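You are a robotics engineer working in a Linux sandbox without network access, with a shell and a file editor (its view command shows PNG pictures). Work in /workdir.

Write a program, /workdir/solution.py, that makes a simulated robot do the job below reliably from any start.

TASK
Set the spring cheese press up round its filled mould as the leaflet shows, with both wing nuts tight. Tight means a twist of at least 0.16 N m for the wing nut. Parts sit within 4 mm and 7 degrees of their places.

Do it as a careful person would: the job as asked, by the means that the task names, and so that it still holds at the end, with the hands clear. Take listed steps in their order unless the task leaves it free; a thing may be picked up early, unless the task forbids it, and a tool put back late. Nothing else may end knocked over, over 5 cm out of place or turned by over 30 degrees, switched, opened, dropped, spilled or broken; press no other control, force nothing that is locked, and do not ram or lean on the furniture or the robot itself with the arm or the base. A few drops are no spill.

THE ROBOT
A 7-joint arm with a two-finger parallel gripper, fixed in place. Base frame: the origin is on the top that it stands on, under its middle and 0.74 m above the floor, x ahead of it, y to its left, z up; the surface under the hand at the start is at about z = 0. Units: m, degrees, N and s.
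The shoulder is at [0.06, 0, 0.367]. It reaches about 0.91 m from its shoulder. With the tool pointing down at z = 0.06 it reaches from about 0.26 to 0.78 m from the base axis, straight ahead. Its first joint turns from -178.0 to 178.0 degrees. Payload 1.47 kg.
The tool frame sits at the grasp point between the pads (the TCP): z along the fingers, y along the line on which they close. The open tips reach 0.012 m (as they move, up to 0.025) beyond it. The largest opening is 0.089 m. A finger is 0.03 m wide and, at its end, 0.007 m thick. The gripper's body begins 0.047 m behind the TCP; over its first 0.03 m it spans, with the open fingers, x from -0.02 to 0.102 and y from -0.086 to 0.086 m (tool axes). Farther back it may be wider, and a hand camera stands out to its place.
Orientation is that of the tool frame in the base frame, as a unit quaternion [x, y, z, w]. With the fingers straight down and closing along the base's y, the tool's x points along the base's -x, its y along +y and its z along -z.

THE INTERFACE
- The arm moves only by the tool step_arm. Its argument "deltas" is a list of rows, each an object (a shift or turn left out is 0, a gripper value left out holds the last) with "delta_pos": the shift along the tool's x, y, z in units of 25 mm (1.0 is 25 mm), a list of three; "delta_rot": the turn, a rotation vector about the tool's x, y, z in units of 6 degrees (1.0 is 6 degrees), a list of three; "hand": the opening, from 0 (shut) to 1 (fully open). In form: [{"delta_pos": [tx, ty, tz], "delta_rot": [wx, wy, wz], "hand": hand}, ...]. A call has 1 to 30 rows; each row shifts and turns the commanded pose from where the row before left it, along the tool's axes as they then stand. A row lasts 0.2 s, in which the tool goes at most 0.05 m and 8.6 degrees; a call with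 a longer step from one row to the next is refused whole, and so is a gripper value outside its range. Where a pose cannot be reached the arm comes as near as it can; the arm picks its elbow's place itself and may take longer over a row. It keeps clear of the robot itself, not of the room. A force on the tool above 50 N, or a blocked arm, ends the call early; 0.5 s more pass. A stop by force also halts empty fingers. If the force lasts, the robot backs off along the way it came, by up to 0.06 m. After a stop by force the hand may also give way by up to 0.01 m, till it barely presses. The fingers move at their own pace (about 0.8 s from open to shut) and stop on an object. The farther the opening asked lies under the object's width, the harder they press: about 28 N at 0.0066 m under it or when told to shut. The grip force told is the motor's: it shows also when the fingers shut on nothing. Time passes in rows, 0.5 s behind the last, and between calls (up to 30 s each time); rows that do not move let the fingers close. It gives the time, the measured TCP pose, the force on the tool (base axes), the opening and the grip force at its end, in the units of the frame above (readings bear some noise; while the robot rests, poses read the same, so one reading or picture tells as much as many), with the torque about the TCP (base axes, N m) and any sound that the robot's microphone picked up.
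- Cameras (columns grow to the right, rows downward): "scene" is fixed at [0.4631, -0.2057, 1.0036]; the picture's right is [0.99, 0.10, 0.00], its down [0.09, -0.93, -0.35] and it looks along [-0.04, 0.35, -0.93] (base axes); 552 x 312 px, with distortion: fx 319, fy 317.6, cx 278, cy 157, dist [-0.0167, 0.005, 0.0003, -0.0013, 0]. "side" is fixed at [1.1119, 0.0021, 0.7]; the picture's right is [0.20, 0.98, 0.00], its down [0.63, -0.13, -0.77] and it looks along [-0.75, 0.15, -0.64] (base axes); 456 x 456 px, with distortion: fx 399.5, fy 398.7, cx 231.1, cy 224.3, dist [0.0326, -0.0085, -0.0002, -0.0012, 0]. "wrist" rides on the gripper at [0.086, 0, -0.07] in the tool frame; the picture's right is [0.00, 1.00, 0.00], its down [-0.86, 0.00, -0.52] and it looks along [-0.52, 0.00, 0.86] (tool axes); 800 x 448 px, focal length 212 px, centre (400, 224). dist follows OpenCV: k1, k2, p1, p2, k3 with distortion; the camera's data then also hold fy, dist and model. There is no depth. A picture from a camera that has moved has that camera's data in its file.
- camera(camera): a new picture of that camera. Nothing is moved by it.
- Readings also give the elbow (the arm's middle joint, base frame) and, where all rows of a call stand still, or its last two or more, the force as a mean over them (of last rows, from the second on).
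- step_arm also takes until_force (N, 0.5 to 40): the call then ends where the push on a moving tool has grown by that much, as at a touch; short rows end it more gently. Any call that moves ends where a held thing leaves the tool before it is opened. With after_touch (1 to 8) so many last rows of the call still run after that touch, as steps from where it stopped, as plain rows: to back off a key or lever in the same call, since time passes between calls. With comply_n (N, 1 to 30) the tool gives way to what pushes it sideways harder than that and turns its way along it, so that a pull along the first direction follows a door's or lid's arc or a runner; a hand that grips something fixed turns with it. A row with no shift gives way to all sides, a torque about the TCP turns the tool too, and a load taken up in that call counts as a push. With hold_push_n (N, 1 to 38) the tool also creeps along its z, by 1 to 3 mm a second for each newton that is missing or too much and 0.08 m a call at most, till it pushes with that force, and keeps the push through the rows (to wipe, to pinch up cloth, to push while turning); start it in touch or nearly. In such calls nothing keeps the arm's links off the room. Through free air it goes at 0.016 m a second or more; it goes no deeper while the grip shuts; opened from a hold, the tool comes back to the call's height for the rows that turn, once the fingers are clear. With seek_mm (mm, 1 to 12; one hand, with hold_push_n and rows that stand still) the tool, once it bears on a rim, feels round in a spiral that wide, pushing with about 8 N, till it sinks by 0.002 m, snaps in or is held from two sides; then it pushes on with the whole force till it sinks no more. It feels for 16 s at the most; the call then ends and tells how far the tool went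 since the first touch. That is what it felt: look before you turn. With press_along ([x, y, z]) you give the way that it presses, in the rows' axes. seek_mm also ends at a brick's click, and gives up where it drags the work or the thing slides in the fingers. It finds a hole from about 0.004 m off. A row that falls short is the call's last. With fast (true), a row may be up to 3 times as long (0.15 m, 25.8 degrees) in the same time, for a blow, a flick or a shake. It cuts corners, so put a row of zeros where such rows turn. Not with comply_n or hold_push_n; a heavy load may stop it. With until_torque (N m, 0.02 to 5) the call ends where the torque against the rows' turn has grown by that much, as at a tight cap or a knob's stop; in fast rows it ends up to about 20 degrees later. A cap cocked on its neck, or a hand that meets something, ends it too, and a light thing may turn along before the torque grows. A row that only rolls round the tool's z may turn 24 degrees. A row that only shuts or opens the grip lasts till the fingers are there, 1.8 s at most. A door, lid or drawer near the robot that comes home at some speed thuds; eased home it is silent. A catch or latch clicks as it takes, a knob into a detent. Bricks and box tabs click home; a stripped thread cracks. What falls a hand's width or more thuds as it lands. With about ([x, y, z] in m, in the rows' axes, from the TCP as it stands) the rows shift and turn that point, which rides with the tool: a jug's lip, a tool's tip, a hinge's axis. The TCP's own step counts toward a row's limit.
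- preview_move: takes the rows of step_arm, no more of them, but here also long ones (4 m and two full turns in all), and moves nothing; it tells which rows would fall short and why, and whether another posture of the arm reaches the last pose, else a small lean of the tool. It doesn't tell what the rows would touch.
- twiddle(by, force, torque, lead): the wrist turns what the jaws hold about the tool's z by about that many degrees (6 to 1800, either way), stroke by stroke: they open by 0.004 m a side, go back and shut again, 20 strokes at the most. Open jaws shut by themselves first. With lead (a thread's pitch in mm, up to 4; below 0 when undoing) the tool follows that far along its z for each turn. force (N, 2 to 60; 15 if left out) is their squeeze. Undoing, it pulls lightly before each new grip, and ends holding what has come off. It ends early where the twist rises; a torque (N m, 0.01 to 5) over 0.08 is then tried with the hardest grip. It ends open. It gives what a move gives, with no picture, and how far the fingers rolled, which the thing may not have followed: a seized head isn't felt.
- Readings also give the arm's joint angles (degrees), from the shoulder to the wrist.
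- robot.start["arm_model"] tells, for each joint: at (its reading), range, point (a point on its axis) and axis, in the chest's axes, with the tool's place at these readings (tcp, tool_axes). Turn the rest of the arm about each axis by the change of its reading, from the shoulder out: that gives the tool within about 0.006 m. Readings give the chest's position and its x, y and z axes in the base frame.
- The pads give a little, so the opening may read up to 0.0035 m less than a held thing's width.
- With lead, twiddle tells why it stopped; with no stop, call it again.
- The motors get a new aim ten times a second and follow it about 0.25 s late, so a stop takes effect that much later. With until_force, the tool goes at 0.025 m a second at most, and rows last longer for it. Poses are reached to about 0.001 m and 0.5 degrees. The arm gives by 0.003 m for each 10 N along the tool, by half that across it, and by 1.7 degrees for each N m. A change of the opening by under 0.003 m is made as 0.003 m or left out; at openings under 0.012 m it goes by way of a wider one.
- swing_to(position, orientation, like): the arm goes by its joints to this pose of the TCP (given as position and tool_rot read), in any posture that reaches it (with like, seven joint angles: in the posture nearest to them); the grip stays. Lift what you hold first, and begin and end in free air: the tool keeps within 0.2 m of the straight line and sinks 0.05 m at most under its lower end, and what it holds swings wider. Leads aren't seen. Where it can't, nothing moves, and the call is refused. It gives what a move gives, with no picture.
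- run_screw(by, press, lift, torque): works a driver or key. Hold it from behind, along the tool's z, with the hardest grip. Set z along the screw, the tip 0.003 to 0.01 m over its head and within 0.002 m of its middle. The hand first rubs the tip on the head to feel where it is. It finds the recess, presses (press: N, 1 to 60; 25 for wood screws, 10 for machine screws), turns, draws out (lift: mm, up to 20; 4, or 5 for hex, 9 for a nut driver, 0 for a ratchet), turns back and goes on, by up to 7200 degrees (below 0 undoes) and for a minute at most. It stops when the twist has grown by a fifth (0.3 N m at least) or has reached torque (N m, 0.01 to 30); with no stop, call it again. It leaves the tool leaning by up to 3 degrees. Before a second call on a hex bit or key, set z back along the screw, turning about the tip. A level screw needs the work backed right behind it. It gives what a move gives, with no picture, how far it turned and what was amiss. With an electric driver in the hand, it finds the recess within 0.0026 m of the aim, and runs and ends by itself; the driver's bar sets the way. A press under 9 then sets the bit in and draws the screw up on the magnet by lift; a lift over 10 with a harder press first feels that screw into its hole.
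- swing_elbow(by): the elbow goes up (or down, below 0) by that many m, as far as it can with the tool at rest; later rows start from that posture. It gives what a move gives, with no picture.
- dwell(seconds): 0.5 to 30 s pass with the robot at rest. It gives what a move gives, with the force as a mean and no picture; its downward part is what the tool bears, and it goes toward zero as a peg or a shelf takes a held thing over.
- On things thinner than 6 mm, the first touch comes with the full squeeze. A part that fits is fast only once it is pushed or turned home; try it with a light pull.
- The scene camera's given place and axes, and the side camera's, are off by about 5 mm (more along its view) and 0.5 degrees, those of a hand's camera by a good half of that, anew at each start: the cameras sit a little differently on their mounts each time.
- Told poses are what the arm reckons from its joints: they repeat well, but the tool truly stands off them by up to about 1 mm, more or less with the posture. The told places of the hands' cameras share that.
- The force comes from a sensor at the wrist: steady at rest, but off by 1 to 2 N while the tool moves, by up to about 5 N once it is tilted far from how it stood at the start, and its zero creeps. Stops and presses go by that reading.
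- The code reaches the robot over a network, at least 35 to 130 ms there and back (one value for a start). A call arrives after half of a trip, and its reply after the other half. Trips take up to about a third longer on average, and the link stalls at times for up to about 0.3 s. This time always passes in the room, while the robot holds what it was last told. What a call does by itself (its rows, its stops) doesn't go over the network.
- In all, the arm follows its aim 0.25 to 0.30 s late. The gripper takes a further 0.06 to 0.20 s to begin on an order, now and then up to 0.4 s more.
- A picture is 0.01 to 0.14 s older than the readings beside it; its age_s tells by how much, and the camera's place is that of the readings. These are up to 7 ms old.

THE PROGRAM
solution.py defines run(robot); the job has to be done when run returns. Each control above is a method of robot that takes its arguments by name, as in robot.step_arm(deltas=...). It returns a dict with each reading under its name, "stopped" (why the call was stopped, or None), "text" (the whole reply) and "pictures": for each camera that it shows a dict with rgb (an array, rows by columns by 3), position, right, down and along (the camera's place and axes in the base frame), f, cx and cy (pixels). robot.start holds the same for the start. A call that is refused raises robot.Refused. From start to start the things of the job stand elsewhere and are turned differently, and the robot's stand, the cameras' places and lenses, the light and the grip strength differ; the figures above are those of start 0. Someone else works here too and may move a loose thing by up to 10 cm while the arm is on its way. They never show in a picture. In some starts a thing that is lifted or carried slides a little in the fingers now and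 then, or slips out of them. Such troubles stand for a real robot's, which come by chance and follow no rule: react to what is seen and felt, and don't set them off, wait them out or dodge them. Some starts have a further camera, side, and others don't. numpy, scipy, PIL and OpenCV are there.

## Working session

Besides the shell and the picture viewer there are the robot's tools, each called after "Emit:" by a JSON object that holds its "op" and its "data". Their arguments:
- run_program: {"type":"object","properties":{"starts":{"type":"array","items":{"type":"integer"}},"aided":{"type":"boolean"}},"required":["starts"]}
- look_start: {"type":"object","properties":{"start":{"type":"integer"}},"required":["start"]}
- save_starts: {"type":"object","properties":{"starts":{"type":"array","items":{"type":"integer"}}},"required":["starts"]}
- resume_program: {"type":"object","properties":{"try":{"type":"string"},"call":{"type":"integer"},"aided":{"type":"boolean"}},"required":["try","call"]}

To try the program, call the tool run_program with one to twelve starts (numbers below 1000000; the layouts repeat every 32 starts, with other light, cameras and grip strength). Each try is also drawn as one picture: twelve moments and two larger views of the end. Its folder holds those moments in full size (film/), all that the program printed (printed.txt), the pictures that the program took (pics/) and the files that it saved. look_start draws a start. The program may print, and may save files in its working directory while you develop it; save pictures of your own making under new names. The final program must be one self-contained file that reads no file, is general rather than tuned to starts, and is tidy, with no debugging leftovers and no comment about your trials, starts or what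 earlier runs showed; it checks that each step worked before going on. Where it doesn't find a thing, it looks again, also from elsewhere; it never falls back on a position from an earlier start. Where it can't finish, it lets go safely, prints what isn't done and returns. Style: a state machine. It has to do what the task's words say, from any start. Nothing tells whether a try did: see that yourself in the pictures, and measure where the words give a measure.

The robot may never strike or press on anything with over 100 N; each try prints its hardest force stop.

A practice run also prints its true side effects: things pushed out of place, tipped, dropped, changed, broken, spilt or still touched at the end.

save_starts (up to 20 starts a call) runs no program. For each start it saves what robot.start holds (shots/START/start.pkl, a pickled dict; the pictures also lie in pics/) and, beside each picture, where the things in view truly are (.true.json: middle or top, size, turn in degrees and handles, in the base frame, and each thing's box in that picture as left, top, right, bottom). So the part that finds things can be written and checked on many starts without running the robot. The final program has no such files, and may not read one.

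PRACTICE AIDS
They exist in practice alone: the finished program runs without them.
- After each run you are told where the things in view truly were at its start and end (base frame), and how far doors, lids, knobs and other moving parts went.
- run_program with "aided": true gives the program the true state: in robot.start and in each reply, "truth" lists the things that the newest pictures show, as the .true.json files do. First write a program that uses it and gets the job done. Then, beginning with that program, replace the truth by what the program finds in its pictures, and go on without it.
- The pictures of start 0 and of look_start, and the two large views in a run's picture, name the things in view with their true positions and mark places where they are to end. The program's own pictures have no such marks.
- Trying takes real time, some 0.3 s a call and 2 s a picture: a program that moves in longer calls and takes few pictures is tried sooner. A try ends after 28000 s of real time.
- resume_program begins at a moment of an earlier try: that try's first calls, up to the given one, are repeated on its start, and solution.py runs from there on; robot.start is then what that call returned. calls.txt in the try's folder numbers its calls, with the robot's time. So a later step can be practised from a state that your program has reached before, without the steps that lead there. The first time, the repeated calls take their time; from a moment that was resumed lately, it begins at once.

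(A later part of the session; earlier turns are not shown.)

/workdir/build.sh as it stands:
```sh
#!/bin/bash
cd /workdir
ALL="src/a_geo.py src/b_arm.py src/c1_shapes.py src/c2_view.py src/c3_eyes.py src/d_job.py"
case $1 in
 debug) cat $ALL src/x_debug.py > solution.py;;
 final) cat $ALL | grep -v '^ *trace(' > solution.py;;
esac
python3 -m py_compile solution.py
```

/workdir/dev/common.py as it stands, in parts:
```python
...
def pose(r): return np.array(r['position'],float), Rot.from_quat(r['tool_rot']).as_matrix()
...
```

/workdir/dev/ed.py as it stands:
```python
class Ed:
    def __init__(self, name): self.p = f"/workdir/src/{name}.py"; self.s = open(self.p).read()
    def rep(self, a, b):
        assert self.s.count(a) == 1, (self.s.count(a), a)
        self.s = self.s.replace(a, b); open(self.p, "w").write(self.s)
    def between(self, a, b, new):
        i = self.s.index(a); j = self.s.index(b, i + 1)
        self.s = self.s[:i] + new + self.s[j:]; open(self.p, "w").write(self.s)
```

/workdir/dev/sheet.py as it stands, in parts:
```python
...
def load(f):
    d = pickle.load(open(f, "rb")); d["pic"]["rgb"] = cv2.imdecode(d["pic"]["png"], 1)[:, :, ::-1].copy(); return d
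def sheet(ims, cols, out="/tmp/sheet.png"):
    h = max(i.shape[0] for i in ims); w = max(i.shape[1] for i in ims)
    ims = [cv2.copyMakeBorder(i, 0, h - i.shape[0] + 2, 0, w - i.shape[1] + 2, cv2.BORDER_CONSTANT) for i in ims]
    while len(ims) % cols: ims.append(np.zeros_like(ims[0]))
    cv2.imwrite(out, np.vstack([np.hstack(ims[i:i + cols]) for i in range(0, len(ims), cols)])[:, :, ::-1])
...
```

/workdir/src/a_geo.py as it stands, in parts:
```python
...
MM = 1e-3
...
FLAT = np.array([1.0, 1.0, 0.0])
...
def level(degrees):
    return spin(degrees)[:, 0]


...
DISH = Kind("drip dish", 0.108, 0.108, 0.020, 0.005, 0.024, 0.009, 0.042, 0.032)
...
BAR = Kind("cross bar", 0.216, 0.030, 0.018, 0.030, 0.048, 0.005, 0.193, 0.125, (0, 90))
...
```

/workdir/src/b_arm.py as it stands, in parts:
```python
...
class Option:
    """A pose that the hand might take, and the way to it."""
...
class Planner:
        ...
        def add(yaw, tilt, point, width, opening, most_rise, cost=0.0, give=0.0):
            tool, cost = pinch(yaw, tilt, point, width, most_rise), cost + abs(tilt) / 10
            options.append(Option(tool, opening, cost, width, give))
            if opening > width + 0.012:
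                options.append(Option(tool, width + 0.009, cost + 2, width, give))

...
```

```bash
cd /workdir; cat src/b_arm.py
```

```text
# ---------------------------------------------------------------- moving

class Arm:
    """The robot's controls, in terms of poses in the base frame."""

    def __init__(self, robot):
        self.robot, self.kin = robot, Kinematics(robot.start)
        self.read(robot.start)
        self.aim = self.pose

    def read(self, reply):
        self.pose = Pose(np.array(reply["position"], float), Rotation.from_quat(reply["tool_rot"]).as_matrix())
        self.q = np.radians(reply["joint angles"])
        self.force, self.torque = np.array(reply["wrist_force"]), np.array(reply["torque"])
        self.width, self.stopped = reply["width"], reply["stopped"]

    def follow(self, poses, **options):
        """Goes through the poses, one a row. Returns whether it got to the last one."""
        for first in range(0, len(poses), 30):
            rows = []
            for pose in poses[first:first + 30]:
                step, self.aim = self.aim.inverse() @ pose, pose
                rows.append({"delta_pos": (step.p / 0.025).tolist(),
                             "delta_rot": (np.degrees(rotvec(step.R)) / 6).tolist()})
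            self.read(self.robot.step_arm(deltas=rows, **options))
            if self.stopped or "hold_push_n" in options:
                self.aim = self.pose
            if self.stopped:
                return False
        return np.linalg.norm(self.pose.p - self.aim.p) < 4 * MM

    def move(self, goal, pace=0.03, **options):
        """Goes straight to a pose, by pace metres a row at the most."""
        start, turn = self.aim, rotvec(goal.R @ self.aim.R.T)
        count = int(max(np.linalg.norm(goal.p - start.p) / pace, np.degrees(np.linalg.norm(turn)) / 6)) + 1
        parts = np.arange(1, count + 1) / count
        return self.follow([Pose(start.p + (goal.p - start.p) * t, rot(turn * t) @ start.R) for t in parts], **options)

    def shift(self, shift, pace=0.03, **options):
        return self.move(self.aim.shifted(shift), pace, **options)

    def twist(self, degrees, about, pace=22, **options):
        """Turns clockwise round the upright line through a point."""
        count = int(abs(degrees) / pace) + 1
        parts = np.arange(1, count + 1) / count
        return self.follow([self.aim.turned(spin(-degrees * t), about) for t in parts], **options)

    def swing(self, q, goal=None):
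        """Goes by the joints to a posture, in legs short enough to stay on the direct way."""
        start, lengths = self.q, [45, 28, 18, 10, 60]    # of a leg; if one is refused, the next is tried
        while lengths:
            legs = int(np.abs(q - start)[:6].max() / np.radians(lengths[0])) + 1
            posture = start + (q - start) / legs
            pose = goal if goal is not None and legs == 1 else self.kin.forward(posture)
            try:
                self.read(self.robot.swing_to(position=pose.p.tolist(), like=np.degrees(posture).tolist(),
                                              orientation=Rotation.from_matrix(pose.R).as_quat().tolist()))
            except self.robot.Refused:
                lengths.pop(0)
                continue
            start, self.aim = posture, self.pose if self.stopped else pose
            if self.stopped:
                raise Setback(self.stopped)
            if legs == 1:
                return
        raise Setback("the arm finds no way there")

    def set_jaws(self, opening):
        self.read(self.robot.step_arm(deltas=[{"hand": float(np.clip(opening / FULL_OPENING, 0, 1))}]))

    def rest(self):
        self.read(self.robot.dwell(seconds=0.5))

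    def picture(self):
        return self.robot.camera(camera="wrist")["pictures"]["wrist"]


# ---------------------------------------------------------------- planning

@dataclass
class Option:
    """A pose that the hand might take, and the way to it."""
    pose: Pose
    opening: float
    cost: float = 0.0
    width: float = 0.0       # of the part between the jaws
    give: float = 0.0        # by which they may shut further on it
    rise: float = 0.10       # the hand comes down to the pose from this far above it
    above: np.ndarray = None  # the joints up there

    def grips(self, width):
        """Whether jaws that have shut to this width are on the part."""
        return self.width - self.give - 4 * MM < width < self.width + 4 * MM


def pinch(yaw, tilt, point, width, most_rise):
    """The tool pose for a grip over a point, with the lowest corner of the finger tips at the point's height.

    Tilted tips slope up from that corner; over the point they are no more than most_rise higher."""
    slope = np.sin(np.radians(abs(tilt)))
    inset = min(PAD_HALF, most_rise / max(slope, 1e-6))
    R = down(yaw, tilt)
    tips = point + UP * inset * slope + R[:, 0] * np.sign(tilt) * (PAD_HALF - inset)
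    return Pose(tips - R[:, 2] * tip_reach(width), R)


class Planner:
    TILTS = (0, -10, 10, -20, 20, -30, 30, 38, -40, 46, -50, 55)
    LEAST_ROOM, GOOD_ROOM = 3 * MM, 20 * MM

    def __init__(self, kin, world):
        self.kin, self.world = kin, world
        self.random = np.random.default_rng(0)
        self.variety = 0         # by which costs are blurred, and narrower ways allowed

    def grasps(self, part):
        """Ways to take a part from above."""
        kind, pose, options = part.kind, part.at_rest(), []

        def add(yaw, tilt, point, width, opening, most_rise, cost=0.0, give=0.0):
            tool, cost = pinch(yaw, tilt, point, width, most_rise), cost + abs(tilt) / 10
            options.append(Option(tool, opening, cost, width, give))
            if opening > width + 0.012:
                options.append(Option(tool, width + 0.009, cost + 2, width, give))

        for tilt in self.TILTS:
            if not part.upright:
                axis = heading(pose.R[:, 2])
                for yaw in (axis, axis + 180):
                    if kind is not BAR:
                        add(yaw, tilt, pose(UP * 0.016) * FLAT, kind.length, kind.length + 0.016, 2 * MM)
                    between_wings = NUT.height - SHOULDER if kind is NUT else 0
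                    add(yaw + 90, tilt, part.middle * FLAT, kind.height, kind.height + 0.018, 6 * MM,
                        1 + abs(tilt) / 10, between_wings)
                continue
            for yaw in range(0, 360, 15) if kind.is_round else (pose.yaw, pose.yaw + 180):
                places = [(0, 0)]
                if kind is DISH:
                    places = [(side * (DISH.width / 2 - 1.5 * MM) * level(yaw + 90), 0) for side in (-1, 1)]
                if kind is BAR:
                    places = [(along * MM * level(pose.yaw), abs(along) / 15) for along in (0, -30, 30, -55, 55)]
                for aside, cost in places:
                    add(yaw, tilt, pose.p + UP * kind.tips_at + aside, kind.held_width, kind.opening,
                        min(5 * MM, kind.height / 4), cost)
        return self.brought_to(part, options)

    def righting_grasps(self, part):
        """Ways to take a lying part so that a tilt of the hand stands it up; the fingers leave its underside free."""
        kind, pose = part.kind, part.at_rest()
        if kind is BAR:
            edge = pose(UP * kind.height / 2) + UP * 5 * MM
            options = [Option(pinch(pose.yaw + turn, 0, edge, kind.height, 0), kind.height + 0.018, width=kind.height)
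                       for turn in (0, 180)]
            return self.brought_to(part, options)
        options = []
        for tilt in (0,) if kind is NUT else (-20, -25):
            R = down(heading(pose.R[:, 2]), tilt)
            tips = pose(UP * 0.022) * FLAT + UP * PAD_HALF * np.sin(np.radians(-tilt))
            tool = Pose(tips - R[:, 2] * tip_reach(kind.length), R)
            options.append(Option(tool, kind.length + 0.012, width=kind.length))
        return self.brought_to(part, options)

    def brought_to(self, part, options):
        """Takes grasps that suit a part at rest to where it really is, and draws the fingers back off the table."""
        motion = part.off_rest()
        for option in options:
            tool = motion @ option.pose
            fingers = carried(finger_balls(option.opening), tool)
            back = max(0, (fingers[:, 3] - fingers[:, 2]).max()) / motion.R[2, 2]
            option.pose, option.cost = tool.shifted(motion.R[:, 2] * back), option.cost + back / MM
        return options

    def placings(self, part, hold, seat, yaws):
        """Ways to bring a held part to a seat; hold is its pose in the tool frame."""
        kind = part.kind
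        rise = max(kind.mouth, ROD_TOP if kind in (DISH, MOULD) else 0) + 0.03 - kind.seat
        opening = min(kind.held_width + 0.012, FULL_OPENING)
        return [Option((seat @ hold.inverse()).turned(spin(yaw), seat.p), opening, rise=rise) for yaw in yaws]

    def rank(self, options, part=None, but=()):
        """Drops options that bring the hand too near to something, and sorts the rest by cost."""
        fingers = np.array([carried(finger_balls(option.opening), option.pose) for option in options])
        palms = np.array([carried(PALM_BALLS, option.pose) for option in options])
        over_table = (palms[..., 2] - palms[..., 3]).min(-1)
        room = np.minimum(self.world.room(fingers, [part, *but]),
                          np.minimum(self.world.room(palms, but) - 3 * MM, over_table))
        for option, gap in zip(options, room):
            option.cost += max(0, self.GOOD_ROOM - gap) / (4 * MM) + self.variety * self.random.random()
        return sorted((option for option, gap in zip(options, room) if gap > self.LEAST_ROOM),
                      key=lambda option: option.cost)

    def posture(self, option):
        """Finds the arm's posture for an option. Returns its added cost, which is infinite if there is none."""
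        least = np.inf
        for elbow in (0, 60, -60) if np.linalg.norm(option.pose(-0.247 * UP) - self.kin.shoulder) < 0.725 else ():
            q = self.kin.solve(option.pose, elbow) if least > 2.5 else None
            if q is None:
                continue
            above, freedom = self.kin.glide(q, UP * option.rise)
            if freedom < (0.06 if q[3] > np.pi / 2 else 0.025):
                continue
            links = np.array([self.kin.link_balls(q), self.kin.link_balls(above)])
            room = min(self.world.room(links, fixed=LINK_OBSTACLES).min(), (links[..., 2] - links[..., 3]).min())
            berth = (gaps([STAND_POST], links[:, -1, :3]) - links[:, -1, 3]).min()
            roll = max(abs(q[6]), abs(above[6])) / np.radians(160)
            cost = abs(elbow) / 40 + 0.1 / freedom + 2 * roll ** 4 + max(0, 4 - berth / 0.01)
            if room > 0.012 and berth > 0 and cost < least:
                option.above, least = above, cost
        return least

    def best(self, options, part=None, but=(), suits=lambda option: True):
        chosen, least = None, np.inf
        for option in self.rank(options, part, but) if options else ():
            if option.cost + 1 > least:
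                break
            extra = self.posture(option)
            if option.cost + extra < least and suits(option):
                chosen, least = option, option.cost + extra
        return chosen

    def room_along(self, postures, balls, but):
        """The least room that the hand (balls, in the tool frame) and the arm have on a way through joint space."""
        hands, links = [], []
        for a, b in zip(postures, postures[1:]):
            for t in np.linspace(0, 1, 2 + int(np.abs(b - a).max() / np.radians(2))):
                hands.append(carried(balls, self.kin.forward(a + (b - a) * t)))
                links.append(self.kin.link_balls(a + (b - a) * t))
        hands, links = np.array(hands), np.array(links)
        over_table = min((group[..., 2] - group[..., 3]).min() for group in (hands, links))
        return min(self.world.room(hands, but).min(), self.world.room(links, but, LINK_OBSTACLES).min(), over_table)

    def aloft(self, q):
        """A posture high over the table, on the same side of the robot as q and with the hand headed alike."""
        kin, pose = self.kin, self.kin.forward(q)
        place = kin.around(min(kin.azimuth(pose.p), LAST_AZIMUTH), 0.42, 0.36)
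        return [kin.solve(Pose(place, down(heading(np.cross(UP, pose.R[:, 1])))))]

    def outward(self, q):
        """A posture farther out than q, if that has the hand close to the robot."""
        kin, place = self.kin, self.kin.forward(q).p
        shift = level(min(kin.azimuth(place), LAST_AZIMUTH)) * 0.14
        return [kin.glide(q, shift)[0]] if apart(place, kin.shoulder) < 0.28 else []

    def route(self, q, goal, balls, but):
        """The lowest clear way from one posture to another: the rise at its start and end, and the postures between."""
        kin, routes = self.kin, []
        heights = (0, 0.14, 0.20, 0.26, 0.30, 0.34)
        for height, detour in [*itertools.product(heights, (None, self.outward)), *((z, self.aloft) for z in heights)]:
            rises = [max(0, height - kin.forward(end).p[2]) for end in (q, goal)]
            (first, _), (last, _) = kin.glide(q, UP * rises[0]), kin.glide(goal, UP * rises[1])
            if first is None or last is None:
                continue
            middle = detour(first) + detour(last) if detour else []
            if (middle or not detour) and all(posture is not None for posture in middle):
                room = self.room_along([first, *middle, last], balls, but)
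                routes.append((room, rises, middle + [last]))
                if room > 0.025:
                    return routes[-1][1:]
        if routes and max(route[0] for route in routes) > max(1, 8 - 3 * self.variety) * MM:
            return max(routes, key=lambda route: route[0])[1:]
        raise Setback("there is no clear way for the arm")
```

```bash
cd /workdir; cat > /tmp/e.py <<'EOF'
import sys; sys.path.insert(0,'dev')
from ed import Ed
e=Ed('b_arm')
e.rep('''                options.append(Option(tool, width + 0.009, cost + 2, width, give))

        for tilt in self.TILTS:
''','''                options.append(Option(tool, width + 0.009, cost + 2, width, give))

        alongs = (0, -30, 30, -55, 55, -70, 70, -85, 85) if kind is BAR else (0,)
        places = [(along * MM * level(pose.yaw), abs(along) / 15) for along in alongs]
        for tilt in self.TILTS:
''')
e.rep('''                    add(yaw + 90, tilt, part.middle * FLAT, kind.height, kind.height + 0.018, 6 * MM,
                        1 + abs(tilt) / 10, between_wings)
''','''                    for aside, cost in places:
                        add(yaw + 90, tilt, part.middle * FLAT + aside, kind.height, kind.height + 0.018, 6 * MM,
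                            cost + 1 + abs(tilt) / 10, between_wings)
''')
e.rep('''                places = [(0, 0)]
                if kind is DISH:''','''                if kind is DISH:''')
e.rep('''                if kind is BAR:
                    places = [(along * MM * level(pose.yaw), abs(along) / 15) for along in (0, -30, 30, -55, 55)]
''','')
EOF
python3 /tmp/e.py; sed -n '/def grasps/,/return self.brought_to/p' src/b_arm.py; cat dev/x_fitted.py; grep -n "" runs/047_start352/calls.txt | sed -n '100,135p' | cut -c1-120; sed -n '194,232p' runs/047_start352/log.txt | cut -c1-150
```

```text
    def grasps(self, part):
        """Ways to take a part from above."""
        kind, pose, options = part.kind, part.at_rest(), []

        def add(yaw, tilt, point, width, opening, most_rise, cost=0.0, give=0.0):
            tool, cost = pinch(yaw, tilt, point, width, most_rise), cost + abs(tilt) / 10
            options.append(Option(tool, opening, cost, width, give))
            if opening > width + 0.012:
                options.append(Option(tool, width + 0.009, cost + 2, width, give))

        alongs = (0, -30, 30, -55, 55, -70, 70, -85, 85) if kind is BAR else (0,)
        places = [(along * MM * level(pose.yaw), abs(along) / 15) for along in alongs]
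        for tilt in self.TILTS:
            if not part.upright:
                axis = heading(pose.R[:, 2])
                for yaw in (axis, axis + 180):
                    if kind is not BAR:
                        add(yaw, tilt, pose(UP * 0.016) * FLAT, kind.length, kind.length + 0.016, 2 * MM)
                    between_wings = NUT.height - SHOULDER if kind is NUT else 0
                    for aside, cost in places:
                        add(yaw + 90, tilt, part.middle * FLAT + aside, kind.height, kind.height + 0.018, 6 * MM,
                            cost + 1 + abs(tilt) / 10, between_wings)
                continue
            for yaw in range(0, 360, 15) if kind.is_round else (pose.yaw, pose.yaw + 180):
                if kind is DISH:
                    places = [(side * (DISH.width / 2 - 1.5 * MM) * level(yaw + 90), 0) for side in (-1, 1)]
                for aside, cost in places:
                    add(yaw, tilt, pose.p + UP * kind.tips_at + aside, kind.held_width, kind.opening,
                        min(5 * MM, kind.height / 4), cost)
        return self.brought_to(part, options)
_look_round = Job.look_round
def look_round(self):
    state = _look_round(self)
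    for p in self.world.steps[:_FITTED]: p.pose = self.world.seat(p); p.fitted = True
    return state
Job.look_round = look_round
100:100 181.3 s step_arm
101:101 182.9 s step_arm
102:102 183.0 s camera
103:103 184.2 s swing_to
104:104 184.3 s camera
105:105 186.9 s swing_to
106:106 187.0 s camera
107:107 188.4 s swing_to
108:108 188.5 s camera
109:109 189.8 s swing_to
110:110 189.9 s camera
111:111 191.4 s swing_to
112:112 191.5 s camera
113:113 222.6 s dwell
114:114 223.4 s step_arm
115:115 224.2 s step_arm
116:116 224.3 s camera
117:117 226.2 s swing_to
118:118 226.2 s camera
119:119 228.9 s swing_to
120:120 229.0 s camera
121:121 230.4 s swing_to
122:122 230.5 s camera
123:123 232.7 s swing_to
124:124 232.8 s camera
125:125 234.3 s swing_to
126:126 234.5 s camera
127:127 265.6 s dwell
128:128 267.2 s step_arm
129:129 268.0 s step_arm
130:130 268.1 s camera
131:131 269.5 s swing_to
132:132 269.5 s camera
133:133 271.6 s swing_to
134:134 271.6 s camera
135:135 273.2 s swing_to
STATE carry cross bar
  178.2 follow p [0.3988 0.1454 0.1692] e [0. 0. 0.] [0. 0. 0.] F [-0.4 -0.1 -0.2] T [ 0.01 -0.05 -0.02] w 0.0175 [ 21  -2   2 149   0  32  18] stoppe
SETBACK the cross bar has slipped
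STATE recover cross bar
  179.3 rest p [0.3992 0.1456 0.1692] e [0.4 0.2 0. ] [-0.   0.1  0. ] F [-0.2  0.1  0.2] T [-0.01 -0.04 -0.03] w 0.0175 [ 21  -2   2 149   0  33  18]
  181.3 follow p [0.3984 0.1449 0.2634] e [-0.8 -0.7  0.4] [0. 0. 0.] F [0. 0. 0.] T [ 0.01  0.   -0.02] w 0.0175 [ 21 -15   2 144   1  51  17]   
STATE survey cross bar
  182.9 set_jaws p [0.3984 0.1449 0.2631] e [-0.8 -0.7  0.1] [0. 0. 0.] F [ 0.  -0.1  0. ] T [ 0.02  0.   -0.02] w 0.0889 [ 21 -15   2 144   1  51  17
  PIC 28 
  184.2 swing p [0.3931 0.1375 0.3104] e [0.2 0.3 0.4] [-0.  -0.1 -0. ] F [ 0.2 -0.1  0.4] T [0.   0.01 0.  ] w 0.0889 [ 22 -20   0 140   0  60  35]  
  PIC 29 
  186.9 swing p [0.4417 0.1979 0.3099] e [-0.1 -0.  -0.1] [-0.  -0.1  0.2] F [ 0.5 -0.2 -0.1] T [0.   0.05 0.03] w 0.0889 [ 25 -21  -1 151  33  26 -55
  PIC 30 
  188.4 swing p [0.3075 0.3884 0.3099] e [-0.4  0.9 -0.1] [ 0.   0.2 -0. ] F [ 0.2 -0.3  0.1] T [0.02 0.03 0.02] w 0.0889 [ 54 -15   1 146  34  25 -56
  PIC 31 
  189.8 swing p [0.0972 0.4279 0.3102] e [-0.4 -0.5  0.2] [ 0.2 -0.1  0.2] F [-0.1 -0.1  0. ] T [-0.01 -0.01  0.  ] w 0.0889 [ 81 -22   1 151  34  26 
  PIC 32 
  191.4 swing p [0.0913 0.359  0.3105] e [-0.2  0.4  0.5] [ 0.2 -0.   0. ] F [-0.2  0.2  0.3] T [-0.04 -0.03 -0.02] w 0.0889 [ 84 -20   1 140   0  60 
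  PIC 33 
  MOUNT [-3.6778  0.1238  4.2673] [-0.0987  0.0905 -0.0628] 0.025000000000000463 4.5968075
  CANDIDATES base [0.49, 0.28, 0.09, 0.06, 0.07, 0.07]
  CANDIDATES leaflet [0.3, 0.03, 0.01, 0.04, 0.01, 0.01]
  CANDIDATES cross bar [0.48, 0.17, 0.22, 0.22, 0.23, 0.19]
  CANDIDATES wing nut [0.55, 0.46, 0.13, 0.05, 0.08, 0.05]
  CANDIDATES collar [0.17, 0.58, 0.48, 0.14, 0.03, 0.09]
  CANDIDATES spring [0.39, 0.29, 0.1, 0.02]
  FOUND 
    base err [ 0.5 -0.1 -0.1] yaw 0.5 lean 0/0
    leaflet err [4.6 1.  0.3] yaw 0.1 lean 0/0
    cross bar err [0.5 0.1 0.1] yaw 0.5 lean 90/90
    spring err [0.7 1.8 0. ] yaw 0.0 lean 0/0
    spring err [-0.5  0.1 -0. ] yaw 0.0 lean 0/0
    collar err [ 0.5 -0.2 -0.5] yaw 0.0 lean 0/0
    collar err [ 0.5 -0.9 -0.5] yaw 0.0 lean 0/0
    wing nut err [0.7 0.3 0.1] yaw 2.4 lean 90/90
    wing nut err [-0.6  0.  -0. ] yaw 0.7 lean 90/90
STATE choose cross bar
STATE plan cross bar
SETBACK there is no room to take the cross bar
```

```bash
cd /workdir; ./build.sh debug; echo "_FITTED = 3" >> solution.py; cat dev/x_fitted.py >> solution.py; python3 -m py_compile solution.py
```

```text
(no output)
```

Emit:
{"op": "resume_program", "data": {"try": "047_start352", "call": 101, "aided": true}}

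```text
start 352: the program ran to its end; ended at 879 s after 386 calls; force stops 0; side effects: none; picture: runs/048_start352/film.png
truly, at the start (base frame, m): press base middle [0.367, 0.312, 0.096], turned -88.0 degrees; drip dish middle [0.193, 0.119, 0.01], turned 16.0 degrees; filled cheese mould middle [0.135, 0.369, 0.036], turned -176.0 degrees; cheese follower middle [0.628, 0.33, 0.022], turned 28.0 degrees; cross bar middle [0.399, 0.145, 0.009], turned 6.0 degrees; press spring middle [0.579, 0.409, 0.014], turned 105.0 degrees; thrust collar middle [0.469, 0.046, 0.005], turned -141.0 degrees; press spring middle [0.493, 0.198, 0.014], turned -140.0 degrees; thrust collar middle [0.698, 0.19, 0.005], turned -28.0 degrees; wing nut middle [0.567, 0.064, 0.008], turned -16.0 degrees; wing nut middle [0.499, 0.351, 0.008], turned 73.0 degrees; cheese press leaflet middle [0.431, 0.562, 0.133], turned 0.0 degrees
truly, at the end (base frame, m): press base middle [0.367, 0.312, 0.096], turned -88.0 degrees; drip dish middle [0.366, 0.311, 0.042], turned 0.0 degrees; filled cheese mould middle [0.367, 0.312, 0.071], turned 144.0 degrees; cheese follower middle [0.367, 0.312, 0.103], turned 30.0 degrees; cross bar middle [0.367, 0.312, 0.134], turned -88.0 degrees; press spring middle [0.371, 0.224, 0.157], turned 75.0 degrees; thrust collar middle [0.363, 0.4, 0.175], turned -154.0 degrees; press spring middle [0.364, 0.4, 0.157], turned -154.0 degrees; thrust collar middle [0.37, 0.224, 0.175], turned -41.0 degrees; wing nut middle [0.363, 0.4, 0.191], turned 13.0 degrees; wing nut middle [0.37, 0.224, 0.191], turned -168.0 degrees; cheese press leaflet middle [0.431, 0.562, 0.133], turned 0.0 degrees
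The press is set up, and both wing nuts are tight.
```

```bash
cd /workdir; python3 dev/summ.py 048 14 | cut -c1-190; sed -n '/STATE plan cross bar/,/STATE note_fit cross/p' runs/048_start352/log.txt | cut -c1-175 | head -60
```

```text
048_start352 probes win2 | maxF (np.float64(4.8), '529.2 start_thread wing nut') | torques ['0.24', '0.24']
     260.2 relocate cross bar
     306.7 stand_up cross bar: FIT cross bar q 0.80 err [-0.7  0.1 -0. ] yaw 0.3 lean 0/180
     312.9 pick cross bar: FIT cross bar q 0.84 err [-0.2  0.4 -0.1] yaw 0.3 lean 0/180
     316.4 pick cross bar: FIT cross bar q 0.85 err [-0.1  0.3 -0.3] yaw 0.3 lean 0/180
     325.3 align cross bar: HAND cross bar q 0.71 err [-0.3  0.8 -0.7] yaw 0.3 lean 0/180
     326.9 align cross bar: HAND cross bar q 0.71 err [ 0.5  0.8 -0.2] yaw 0.3 lean 0/180
     339.7 check_fit cross bar: FIT cross bar q 0.76 err [0.4 0.4 0.4] yaw 0.3 lean 0/180
STATE plan cross bar
STATE pick cross bar
  248.2 set_jaws p [0.1206 0.3543 0.3103] e [ 0.6 -0.7  0.3] [-0.  -0.1 -0. ] F [ 0.1  0.1 -0.1] T [-0.01  0.   -0.01] w 0.0355 [ 81 -20   0 140   0  60 -60]   
  252.2 swing p [0.4691 0.185  0.1274] e [-0.5 -0.5  0.4] [ 0.2 -0.1 -0.1] F [-0.2  0.   0.1] T [ 0.02 -0.03 -0.01] w 0.0355 [ 24  21   0 124   5  44  13]   
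  PIC 11 
  FIT cross bar q 0.79 err [0.5 0.3 0. ] yaw 0.6 lean 90/90
  255.8 follow p [0.4687 0.1859 0.0572] e [-0.7  0.1  0.2] [ 0.2 -0.2  0.1] F [-0.1  0.   0. ] T [ 0.01 -0.01  0.  ] w 0.0355 [ 23  32   0 123   5  35  12]   [('until_force', 
  PIC 12 
  FIT cross bar q 0.77 err [ 0.6  0.3 -0.2] yaw 0.6 lean 90/90
  257.8 follow p [0.4689 0.1858 0.0273] e [-0.5 -0.   0.3] [0.2 0.  0.1] F [-0.2  0.3  0.2] T [-0.04 -0.03  0.01] w 0.0355 [ 23  36   0 122   5  32  12]   [('until_force', 8)]
  259.0 set_jaws p [0.469  0.1857 0.0275] e [-0.4 -0.1  0.5] [0.1 0.  0.1] F [ 0.3 -0.3  0.6] T [-0.05  0.01  0.02] w 0.0179 [ 23  36   0 122   5  32  12]   
  260.2 follow p [0.4688 0.1859 0.0524] e [-0.6  0.1  0.4] [ 0.1 -0.1  0.1] F [-0.1  0.  -0.7] T [ 0.01 -0.08 -0.02] w 0.0179 [ 23  32   0 123   5  34  12]   
STATE relocate cross bar
  263.2 follow p [0.4692 0.1853 0.259 ] e [-0.2 -0.5 -1. ] [ 0.1 -0.  -0. ] F [-0.2  0.1 -0.8] T [ 0.   -0.1  -0.01] w 0.0179 [ 23   8   0 118   3  64  15]   
  266.7 swing p [0.1223 0.4371 0.2602] e [-0.2 -0.6  0.2] [ 0.2  0.1 -0.2] F [ 0.1 -0.1 -0.7] T [ 0.07  0.   -0.03] w 0.0179 [ 80   6   1 120   3  64  13]   
  269.1 follow p [0.1227 0.4385 0.1286] e [0.2 0.8 0.9] [ 0.   0.1 -0.1] F [ 0.   0.2 -0.7] T [ 0.02 -0.03  0.  ] w 0.0179 [ 79  20   2 125   3  44  12]   
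  272.7 follow p [0.1224 0.4382 0.0526] e [-0.1  0.5 -0.1] [ 0.   0.1 -0.1] F [-0.2  0.5 -0.5] T [-0.01 -0.06  0.  ] w 0.0179 [ 78  32   3 124   2  34  12]   [('until_force', 
  276.5 follow p [0.1222 0.438  0.0275] e [0. 0. 0.] [0. 0. 0.] F [ 0.  -0.1  0.2] T [ 0.02 -0.02 -0.01] w 0.0179 [ 78  36   3 123   2  31  12] stopped in row 14: the force on
  277.5 set_jaws p [0.1222 0.438  0.0275] e [0. 0. 0.] [0. 0. 0.] F [0.1 0.2 0.1] T [-0.02  0.01 -0.01] w 0.0296 [ 78  36   3 123   2  31  12]   
  278.9 follow p [0.1221 0.4373 0.128 ] e [-0.1 -0.7  0.5] [ 0.1  0.1 -0.1] F [0.2 0.1 0.3] T [-0.01  0.02  0.  ] w 0.0296 [ 77  20   4 126   2  44  13]   
  PIC 13 
  FIT cross bar q 0.79 err [ 0.5 -0.   0.1] yaw 0.4 lean 90/90
STATE plan cross bar
STATE pick cross bar
  280.2 set_jaws p [0.1221 0.4375 0.1278] e [-0.1 -0.5  0.3] [0. 0. 0.] F [0.  0.3 0.1] T [-0.03 -0.01  0.  ] w 0.0355 [ 77  20   4 125   2  44  13]   
  281.5 swing p [0.0923 0.3696 0.1451] e [-0.2 -0.4  0.1] [ 0.  -0.3  0. ] F [-0.2  0.4  0. ] T [-0.06 -0.03 -0.01] w 0.0355 [ 80   2   5 149  -1  28  19]   
  PIC 14 
  FIT cross bar q 0.81 err [ 0.4 -0.1  0. ] yaw 0.4 lean 90/90
  285.1 follow p [0.0921 0.3703 0.0754] e [-0.3  0.5  0.4] [-0.  -0.1  0. ] F [-0.1  0.2  0.3] T [-0.02  0.    0.  ] w 0.0355 [ 86  16  -1 149   1  15  18]   [('until_force', 
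  PIC 15 
  FIT cross bar q 0.80 err [ 0.4 -0.  -0.1] yaw 0.4 lean 90/90
  287.2 follow p [0.0922 0.3706 0.0452] e [-0.2  0.6  0.2] [ 0.1 -0.   0. ] F [ 0.  -0.1  0. ] T [ 0.   -0.01 -0.01] w 0.0355 [ 86  23   0 148   1   9  18]   [('until_force', 
  288.5 set_jaws p [0.0922 0.3706 0.0452] e [-0.2  0.6  0.2] [ 0.1 -0.   0. ] F [0.  0.  1.5] T [-0.29  0.07  0.01] w 0.0179 [ 86  23   0 148   1   9  18]   
  289.5 follow p [0.0928 0.3704 0.0705] e [0.4 0.4 0.5] [ 0.1 -0.   0. ] F [ 0.1  0.4 -1. ] T [-0.07  0.    0.  ] w 0.0179 [ 86  17   0 149   1  14  18]   
STATE stand_up cross bar
  290.9 follow p [0.0926 0.3702 0.14  ] e [0.2 0.2 0.4] [ 0.1 -0.   0. ] F [-0.1  0.3 -0.9] T [-0.03 -0.01  0.  ] w 0.0179 [ 85   4   0 150   0  27  18]   
  294.3 swing p [0.1126 0.3839 0.1398] e [ 0.3  0.4 -0.2] [-0.1 -0.2 -0.1] F [-0.2  0.  -1.2] T [ 0.    0.   -0.01] w 0.0179 [ 68  35   0 107  24  84 109]   
  295.1 follow p [0.1127 0.3839 0.1361] e [0.4 0.4 0.4] [ 0.1 -0.1 -0. ] F [-0.3  0.3 -1. ] T [-0.02 -0.04  0.03] w 0.0179 [ 68  36   0 107  24  83 109]   
  298.7 follow p [0.1119 0.3838 0.0614] e [-0.4  0.3  0.7] [ 0.1 -0.2 -0. ] F [-0.3  0.4 -0.7] T [-0.01 -0.06  0.04] w 0.0179 [ 68  46   1 104  24  76 106]   [('until_force', 
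  302.4 follow p [0.112  0.3841 0.0359] e [0. 0. 0.] [0. 0. 0.] F [ 0.2 -0.2  0.5] T [0.01 0.02 0.  ] w 0.0179 [ 68  49   1 103  24  74 106] stopped in row 14: the force on th
  303.5 set_jaws p [0.112  0.3842 0.0358] e [ 0.   0.1 -0.1] [0. 0. 0.] F [ 0.1  0.4 -0.2] T [-0.02  0.    0.  ] w 0.0304 [ 68  49   1 103  24  74 106]   
  305.3 follow p [0.1244 0.3926 0.0482] e [ 0.1 -0.6 -0.6] [0. 0. 0.] F [-0.4  0.6 -0.1] T [-0.06 -0.04  0.06] w 0.0304 [ 67  49   1 100  23  77 106]   
  306.7 follow p [0.1239 0.3919 0.1481] e [-0.4 -1.3 -0.7] [-0.1 -0.  -0.1] F [-0.2  0.1 -0.6] T [-0.05  0.04  0.  ] w 0.0304 [ 66  36   1 104  23  86 110]   
  PIC 16 
  FIT cross bar q 0.80 err [-0.7  0.1 -0. ] yaw 0.3 lean 0/180
STATE plan cross bar
STATE pick cross bar
  308.2 set_jaws p [0.124  0.3923 0.1481] e [-0.3 -0.9 -0.7] [0. 0. 0.] F [-0.3  0.3 -0.1] T [-0.04 -0.02  0.03] w 0.0484 [ 66  36   1 104  23  86 110]   
  312.9 swing p [0.0992 0.3749 0.13  ] e [-0.2 -0.2  0.6] [ 0.2 -0.  -0. ] F [ 0.1  0.2 -0.1] T [-0.03  0.03 -0.02] w 0.0484 [ 78   6   6 148  -1  26 -42]   
  PIC 17 
  FIT cross bar q 0.84 err [-0.2  0.4 -0.1] yaw 0.3 lean 0/180
  316.4 follow p [0.0995 0.3758 0.0599] e [-0.4  0.3  0.5] [ 0.2 -0.  -0.1] F [0.2 0.4 0.5] T [-0.05  0.01 -0.01] w 0.0484 [ 82  20   2 147  -2  13 -41]   [('until_force', 8)]
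  PIC 18 
  FIT cross bar q 0.85 err [-0.1  0.3 -0.3] yaw 0.3 lean 0/180
  318.4 follow p [0.1002 0.3759 0.0303] e [0.2 0.5 0.9] [-0.1  0.1 -0.1] F [0.2 0.6 0.1] T [-0.09  0.03 -0.01] w 0.0484 [ 82  27   1 145  -3   8 -40]   [('until_force', 8)]
  319.7 set_jaws p [0.1004 0.3756 0.0302] e [0.4 0.2 0.8] [-0.1  0.1 -0.1] F [ 0.4 -0.1  0.6] T [0.16 0.22 0.01] w 0.03 [ 82  27   1 145  -3   8 -40]   
  320.7 follow p [0.1002 0.3752 0.0549] e [ 0.2 -0.2  0.5] [ 0.1  0.  -0.1] F [ 0.1  0.2 -0.8] T [-0.03  0.   -0.01] w 0.03 [ 81  21   2 147  -3  12 -40]   
STATE carry cross bar
  323.0 follow p [0.1002 0.3755 0.2599] e [0.2 0.1 0.6] [ 0.1  0.  -0.1] F [ 0.2  0.1 -0.6] T [-0.02  0.04  0.  ] w 0.03 [ 82 -12   2 142   1  51 -43]   
  324.5 swing p [0.369  0.3117 0.2605] e [ 0.9 -0.3  0.5] [-0.2 -0.2  0.1] F [ 0.1  0.  -0.9] T [-0.01  0.03 -0.01] w 0.03 [ 48  -1  -3 130   0  52 -47]   
```

```bash
cd /workdir; cat src/c3_eyes.py
```

```text
# ---------------------------------------------------------------- finding things

def table_grid(views, reach, cell):
    """Points of the table, up to a reach beyond the places of the views."""
    places = np.array([view.camera.p[:2] for view in views])
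    x, y = np.meshgrid(*(np.arange(low - reach, high + reach, cell) for low, high in zip(places.min(0), places.max(0))))
    return np.dstack([x, y, 0 * x])


def learn_table_colour(views, calibration):
    """The table is the large thing in view with the coolest colour."""
    warmth, light = np.array([view.warmth for view in views]), np.array([view.light for view in views])
    counts, levels = np.histogram(warmth[light > 3.7], np.arange(-0.5, 0.3, 0.01))
    counts = ndimage.gaussian_filter1d(counts.astype(float), 1.5)
    peaks = (counts == ndimage.maximum_filter1d(counts, 5)) & (counts > 0.15 * counts.max())
    calibration.warmth = levels[np.argmax(peaks)] + 0.005
    calibration.light = np.median(light[np.abs(warmth - calibration.warmth) < 0.05])


def learn_mount(views, calibration):
    """Finds how the camera sits on its mount.

    The open fingers give its shift. Its turn is that by which the table's grain lies alike in all views."""
    rows = np.vstack([np.c_[view.told.R, np.eye(3)] for view in views] + [0.2 * np.eye(6)[3:]])
    to_tool = np.concatenate([view.tool.p - view.told.p for view in views] + [np.zeros(3)])
    told, calibration.offset = np.linalg.lstsq(rows, to_tool, rcond=None)[0].reshape(2, 3)
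    seen = np.median([view.camera.inverse()(FingerFit(view).solve(12000).pose.p) for view in views], axis=0)

    def mount(turn):
        return Pose(told - rot(turn) @ seen, rot(turn))

    cell, turn = 1.5 * MM, np.zeros(3)
    calibration.mount = mount(turn)
    grid = table_grid(views, 0.35, cell)
    for pyramid in (1, 0):
        tops = []
        for view in views:
            pixels, eye = view.project(grid), view.camera.p
            table = cv2.erode((blur(view.warmth, 1.3) < calibration.warmth + 0.1).astype(np.float32), np.ones((5, 5)))
            near = np.linalg.norm(grid - eye, axis=2) < 1.7 * eye[2]
            good = ((sample(table, pixels) > 0.99) & near).astype(np.float32)
            light = sample(view.light, pixels) * good
            fine, coarse = (blur(light, sigma) / (blur(good, sigma) + 1e-4) for sigma in (1, 4))
            tops.append(((128 + 127 * np.tanh(15 * (fine - coarse) * good)).astype(np.uint8),
                         cv2.erode(good.astype(np.uint8), np.ones((25, 25)))))
        matches = []
        for i, j in zip(*np.tril_indices(len(views), -1)):
            spots = cv2.goodFeaturesToTrack(tops[i][0], 60, 0.02, 15, mask=tops[i][1] & tops[j][1], blockSize=15)
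            if spots is not None:
                others, found, _ = cv2.calcOpticalFlowPyrLK(tops[i][0], tops[j][0], spots, None,
                                                            winSize=(31, 31), maxLevel=pyramid)
                matches.append([(view, view.project(grid[0, 0] + np.insert(cells[found > 0], 2, 0, axis=1) * cell))
                                for view, cells in ((views[i], spots), (views[j], others))])

        def misses(turn):
            calibration.mount = mount(turn)
            offsets = [(a.on_table(in_a) - b.on_table(in_b))[:, :2].ravel() for (a, in_a), (b, in_b) in matches]
            return np.concatenate(offsets + [turn * 0.1]) / MM

        turn = optimize.least_squares(misses, turn, loss="cauchy", f_scale=0.7, x_scale=MM).x
        calibration.mount = mount(turn)


class Chart:
    """The table from above, put together from several views."""
    CELL = 3 * MM

    def __init__(self, views):
        self.views, self.grid = views, table_grid(views, 0.65, self.CELL)
        self.shown, self.bare = self.through(0)

    def through(self, height):
        """The cells that are in view at a height, and those through which the bare table is seen."""
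        shown = self.weights(height, []) > 0
        return shown.any(0).astype(np.float32), (self.layers(height, View.bare) * shown).max(0)

    def layers(self, height, image_of):
        return np.array([sample(image_of(view), view.project(self.grid + UP * height)) for view in self.views])

    def weights(self, height, things):
        """How well each view shows each cell."""
        slants = np.array([np.linalg.norm(self.grid - view.camera.p, axis=2) / view.camera.p[2] for view in self.views])
        return (self.layers(height, lambda view: view.open_table(things)) > 0.9) * ramp(slants, 2.6, 1.3)

    def gaps(self, solids):
        return np.array([gaps(solids, row) for row in self.grid])

    def peaks(self, scores, count, span):
        rows, columns = np.nonzero((scores == ndimage.maximum_filter(scores, span)) & (scores > 0))
        order = np.argsort(-scores[rows, columns])[:count]
        return list(zip(rows[order], columns[order]))

    def footprints(self, kind, solids):
        """Likely poses of a large part, with their scores: the table is covered under it and bare round it."""
        size = np.arange(-90, 91) * self.CELL
        cells = np.dstack([*np.meshgrid(size, size), np.zeros((len(size), len(size)))])
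        bare = np.maximum(self.bare, self.through({LEAFLET: 0, FOLLOWER: SHOULDER}.get(kind, kind.height - 2 * MM))[1])
        covered = self.shown * (1 - bare)

        def share(image, zone):
            return cv2.filter2D(image, -1, zone / zone.sum(), borderType=cv2.BORDER_CONSTANT)

        best, yaws = np.zeros((2, *bare.shape))
        for yaw in [0] if kind.is_round else range(0, 360 if kind is LEAFLET else 180, 4):
            gap = gaps(Part(kind, Pose(np.zeros(3), spin(yaw))).solids()[:1], cells - UP)
            inside, band = (gap < -2 * MM) & (gap > -0.04), (gap > 4 * MM) & (gap < 0.016)
            if kind is LEAFLET:    # only its front and one of its corners need show
                depth, along = cells @ level(yaw + 90) + kind.width / 2, cells @ level(yaw)
                corners = [share(bare, band & (depth > 0) & (depth < 0.04) & (side * along > 0)) *
                           share(covered, inside & (depth < 0.04) & (side * along > kind.length / 2 - 0.03))
                           for side in (-1, 1)]
                front = share(covered, inside & (depth < 0.04)) * share(bare, band & (depth < 0))
                scores = (front * np.maximum(*corners)) ** 2
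            else:
                scores = share(covered, inside) * share(bare, band)
            best, yaws = np.maximum(best, scores), np.where(scores > best, yaw, yaws)
        best *= self.gaps(solids) > 0.01
        return [(best[cell], [resting(kind, self.grid[cell], tipped(yaws[cell], lean)) for lean in kind.leans])
                for cell in self.peaks(best, 6, 21)]

    def cue(self, kind, view):
        """Where a view shows a spot like a small part: brass for a nut, dark for a collar, sparkling for a spring."""
        dark = ramp(surroundings(view.light) - view.light, 0.15, 0.5)
        grey = ramp(view.warmth - surroundings(view.warmth), 0.03, 0.14)
        return blur(view.likeness(kind) * {NUT: 1, COLLAR: dark, SPRING: grey * (1 - dark)}[kind], 1)

    def spots(self, kind, solids, things):
        """Likely places of a small part, with their scores and the poses that it may have there."""
        height = min(kind.height, kind.width) / 2
        weights = self.weights(height, things)
        cue = (self.layers(height, lambda view: self.cue(kind, view)) * weights).sum(0) / (weights.sum(0) + 0.5)
        scores = 1.7 * (blur(cue, 1.5) - blur(cue, 6)) * (blur(self.bare, 10) > 0.5) * (self.gaps(solids) > 4 * MM)
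        return [(scores[cell], ways_to_rest(kind, self.grid[cell])) for cell in self.peaks(scores, 6, 9)]


class Eyes:
    """Finds the parts in pictures and notes their poses in the world."""
    LEAST_MERIT = {BASE: 0.3, LEAFLET: 0.14, DISH: 0.18, MOULD: 0.28, FOLLOWER: 0.28, BAR: 0.35,
                   SPRING: 0.12, COLLAR: 0.25, NUT: 0.25}
    LEAST_QUALITY = {BASE: 0.17, DISH: 0.27, MOULD: 0.27, FOLLOWER: 0.25, BAR: 0.5,
                     SPRING: 0.17, COLLAR: 0.2, NUT: 0.17}
    LEAST_ON_PRESS = (0.4, 0.27)    # for the large parts, and for those on a rod

    def __init__(self, arm, world):
        self.arm, self.world, self.calibration = arm, world, Calibration()
        self.strictness = 1.0    # is lowered while the search goes badly

    def look(self):
        return View(self.arm.picture(), self.arm.pose, self.arm.width, self.calibration)

    def placed(self, but=()):
        return [part for part in self.world.known() + [self.world.leaflet] if part.pose is not None and part not in but]

    def things(self, but=()):
        return [(part.pose, SHAPES[part.kind]) for part in self.placed(but)]

    def fit(self, part, prior, views, shift, turn, lift=0.3 * MM, tries=600):
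        """Fits a resting part that may be off its prior pose by a shift, a turn round the upright, and a lift."""
        turn = 0 if part.kind.is_round and prior.lean < 20 else turn
        leans = np.degrees(lift / np.maximum([part.kind.width, part.kind.length], 0.06))
        frame, spread = Pose(prior(UP * part.kind.height / 2), spin(prior.yaw)), (shift, shift, lift, *leans, turn)
        return best_fit(part.kind, prior, frame, spread, views, self.things([part]), tries)

    def or_leaning(self, part, fit, near, views):
        """A fit, or, if it is a poor one of a large loose part, a better one in which that leans on something."""
        if part.kind not in (DISH, MOULD, FOLLOWER, BAR) or fit.quality > 0.55:
            return fit
        priors = ways_to_lean(part.kind, near(UP * part.kind.height / 2), near.yaw)
        fits = [self.fit(part, prior, views, 5 * MM, 4, 8 * MM) for prior in priors]
        return likeliest([fit] + [other for other in fits if other.quality > 0.38])

    def candidates(self, part, chart):
        """Poses that a part may have on the table, the likeliest first."""
        others = self.placed([part] + self.world.steps * (part is self.world.base))
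        solids = [STAND_PLATE] + self.world.backdrop() + [solid for other in others for solid in other.solids()]
        large = part.kind.width > 0.025
        places = chart.footprints(part.kind, solids) if large else chart.spots(part.kind, solids, self.things())
        found = []
        for score, priors in places:
            fits = [self.fit(part, prior, chart.views, *((8 * MM, 3) if large else (4 * MM, 15))) for prior in priors]
            fit = max(fits, key=lambda fit: fit.quality)
            if score > 0.4:
                fit = self.or_leaning(part, fit, fit.pose, chart.views)
            if gaps(solids, Part(part.kind, fit.pose).middle) > 5 * MM:
                found.append((score * fit.quality, fit.pose))
        trace("  CANDIDATES", part.kind.name, [round(float(merit), 2) for merit, _ in found])
        least = self.LEAST_MERIT[part.kind] * self.strictness
        return [pose for merit, pose in sorted(found, key=lambda entry: -entry[0]) if merit > least]

    def get_bearings(self, views):
        """Learns the camera and finds the base and the leaflet. Returns the chart of the views."""
        learn_table_colour(views, self.calibration)
        learn_mount(views, self.calibration)
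        trace("  MOUNT", self.calibration.mount.p * 1e3, np.degrees(rotvec(self.calibration.mount.R)), self.calibration.warmth, self.calibration.light)
        world, chart = self.world, Chart(views)
        for part in (world.base, world.leaflet):
            for pose in self.candidates(part, chart)[:1]:
                turned = part.kind is BASE and part.pose is not None and abs(wrap(pose.yaw - part.pose.yaw)) > 90
                world.place(part, pose @ Pose(np.zeros(3), spin(180 * turned)))
        return chart

    def search(self, views):
        """Finds the loose parts, the large ones first, and the bare spots between them."""
        world = self.world
        loose = [part for part in world.steps if not part.fitted]
        for part in loose:
            part.pose = None
        chart = self.get_bearings(views)
        for kind in (BAR, FOLLOWER, MOULD, DISH, NUT, COLLAR, SPRING):
            parts = [part for part in loose if part.kind is kind]
            poses = self.candidates(parts[0], chart) if parts else []
            for part in reversed(parts):    # if one of a pair is missing, it is the one that was last in the hand
                part.pose = poses[0] if poses else None
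                poses = [pose for pose in poses if apart(Part(kind, pose).middle, part.middle) > 0.014]
        known = chart.gaps([STAND_PLATE] + [solid for part in self.placed() for solid in part.solids()]) < 0.03
        margin = ndimage.distance_transform_edt((blur(chart.bare, 2) > 0.5) | known) * chart.CELL
        spots = np.dstack([chart.grid, margin])[::10, ::10].reshape(-1, 4)
        world.bare_spots = spots[spots[:, 3] > 0.05]
        trace("  FOUND", world)

    def accept(self, part, fit, least=None):
        """Notes a fit's pose if the fit is good, and says whether it is."""
        trace("  FIT", part.kind.name, fit)
        good = fit.quality > (least or self.LEAST_QUALITY[part.kind])
        if good:
            self.world.place(part, fit.pose)
        return good

    def find_on_press(self, part, priors, views):
        """Whether a part is seen near one of the given poses."""
        fits = [self.fit(part, prior, views, 4 * MM, 15, 3 * MM) for prior in priors]
        return self.accept(part, max(fits, key=lambda fit: fit.quality), self.LEAST_ON_PRESS[bool(part.rod)])

    def find(self, part, view):
        """Fits a part close to where it is believed to be; it may have tipped over, or lean on something."""
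        kind = part.kind
        shift, turn = {BASE: (2 * MM, 1), BAR: (5 * MM, 4)}.get(kind, (5 * MM, 10))
        if part.on_table:
            fit = self.fit(part, part.at_rest(), [view], shift, turn, tries=2000)
            if part.rod and fit.quality < 0.45:
                fit = likeliest([fit] + [self.fit(part, prior, [view], shift, 15)
                                         for prior in ways_to_rest(kind, part.middle)])
            fit = self.or_leaning(part, fit, part.pose, [view])
        else:
            fit = self.fit(part, part.pose, [view], shift, turn, 2 * MM, 2000)
        if not self.accept(part, fit):
            raise Setback(f"the {kind.name} is not where it was")

    def in_hand(self, part, hold, view):
        """The held part's pose in the tool frame; it may have slid down or turned a little between the pads."""
        frame = Pose(view.tool(UP * 0.015), spin(heading(np.cross(UP, view.tool.R[:, 1]))))
        spread = (1.5 * MM, 0.7 * MM, 3 * MM, 1.5, 2, 1)
        if part.kind is DISH:
            spread = (2.5 * MM, 2.5 * MM, 3 * MM, 2, 2, 3)
        if part.rod:
            spread = (0.4 * MM, 0.5 * MM, 2 * MM, 0.5, 1, 8 if part.kind is NUT else 0)
        priors = [(view.tool @ hold).shifted(-UP * slid)
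                  for slid in np.arange(0, part.kind.height - part.kind.tips_at, 7 * MM)]
        fit = likeliest([best_fit(part.kind, prior, frame, spread, [view], self.things([part]), 2000)
                         for prior in priors])
        trace("  HAND", part.kind.name, fit)
        if fit.quality > self.LEAST_QUALITY[part.kind]:
            hold = view.tool.inverse() @ fit.pose
        view.in_the_way.append((view.tool @ hold, SHAPES[part.kind]))
        return hold

    def on_seat(self, part, view):
        """Whether a part is seen in its place in the press."""
        height = part.pose.p[2] if part.kind is NUT else part.kind.seat
        part.pose = Pose(self.world.seat(part).p * FLAT + UP * height, spin(part.pose.yaw))
        self.find(self.world.base, view)
        prior = Pose(self.world.seat(part).p * FLAT + UP * height, part.pose.R)
        shift, turn = 0.6 * MM if part.rod else 2.5 * MM, 20 if part.kind is NUT else 1
        fit = self.fit(part, prior, [view], shift, turn, 2 * MM, 2000)
        return self.accept(part, fit, self.LEAST_ON_PRESS[bool(part.rod)]) and self.world.seated(part)
```

```bash
cd /workdir; cat dev/sheet.py; python3 - <<'EOF'
import pickle, cv2, numpy as np
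ims=[]
for f in ("runs/047_start352/p026.pkl","runs/047_start352/p027.pkl","runs/048_start352/p017.pkl","runs/048_start352/p018.pkl"):
    d=pickle.load(open(f,'rb')); im=cv2.imdecode(d['pic']['png'],1); ims.append(im)
    print([t for t in d['truth'] if t['name']=='cross bar'])
cv2.imwrite('/tmp/sheet.png', np.vstack([np.hstack(ims[:2]),np.hstack(ims[2:])]))
EOF
grep -l "/180" runs/*/log.txt | wc -l; grep -l "cross bar.*/180" runs/*/log.txt
```

```text
import sys, pickle, cv2, numpy as np, glob
def load(f):
    d = pickle.load(open(f, "rb")); d["pic"]["rgb"] = cv2.imdecode(d["pic"]["png"], 1)[:, :, ::-1].copy(); return d
def sheet(ims, cols, out="/tmp/sheet.png"):
    h = max(i.shape[0] for i in ims); w = max(i.shape[1] for i in ims)
    ims = [cv2.copyMakeBorder(i, 0, h - i.shape[0] + 2, 0, w - i.shape[1] + 2, cv2.BORDER_CONSTANT) for i in ims]
    while len(ims) % cols: ims.append(np.zeros_like(ims[0]))
    cv2.imwrite(out, np.vstack([np.hstack(ims[i:i + cols]) for i in range(0, len(ims), cols)])[:, :, ::-1])
if __name__ == "__main__":
    run, cols, mode = sys.argv[1], int(sys.argv[2]), sys.argv[3]
    ims = []
    for n in sys.argv[4:]:
        d = load(f"/workdir/runs/{run}/p{int(n):03d}.pkl"); im = d["pic"]["rgb"]
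        if mode == "mid": im = im[60:400, 230:570].copy()
        if mode == "zoom": im = cv2.resize(im[130:350, 290:510], None, fx=2, fy=2, interpolation=cv2.INTER_CUBIC)
        cv2.putText(im, f"{n} {d['tag']}", (4, 14), 0, 0.45, (255, 0, 0), 1); ims.append(im)
    sheet(ims, cols)
[{'name': 'cross bar', 'centre': [0.399, 0.145, 0.009], 'size': [0.216, 0.03, 0.018], 'yaw': 6.0, 'tilt': 0, 'foot_top_z': [0.0, 0.018]}]
[{'name': 'cross bar', 'centre': [0.399, 0.145, 0.009], 'size': [0.216, 0.03, 0.018], 'yaw': 6.0, 'tilt': 0, 'foot_top_z': [0.0, 0.018]}]
[{'name': 'cross bar', 'centre': [0.1, 0.375, 0.009], 'size': [0.216, 0.03, 0.018], 'yaw': -54.0, 'tilt': 180, 'foot_top_z': [0.0, 0.018]}]
[{'name': 'cross bar', 'centre': [0.1, 0.375, 0.009], 'size': [0.216, 0.03, 0.018], 'yaw': -54.0, 'tilt': 180, 'foot_top_z': [0.0, 0.018]}]
5
runs/020_start9/log.txt
runs/033_start227/log.txt
runs/042_start338/log.txt
runs/048_start352/log.txt
```

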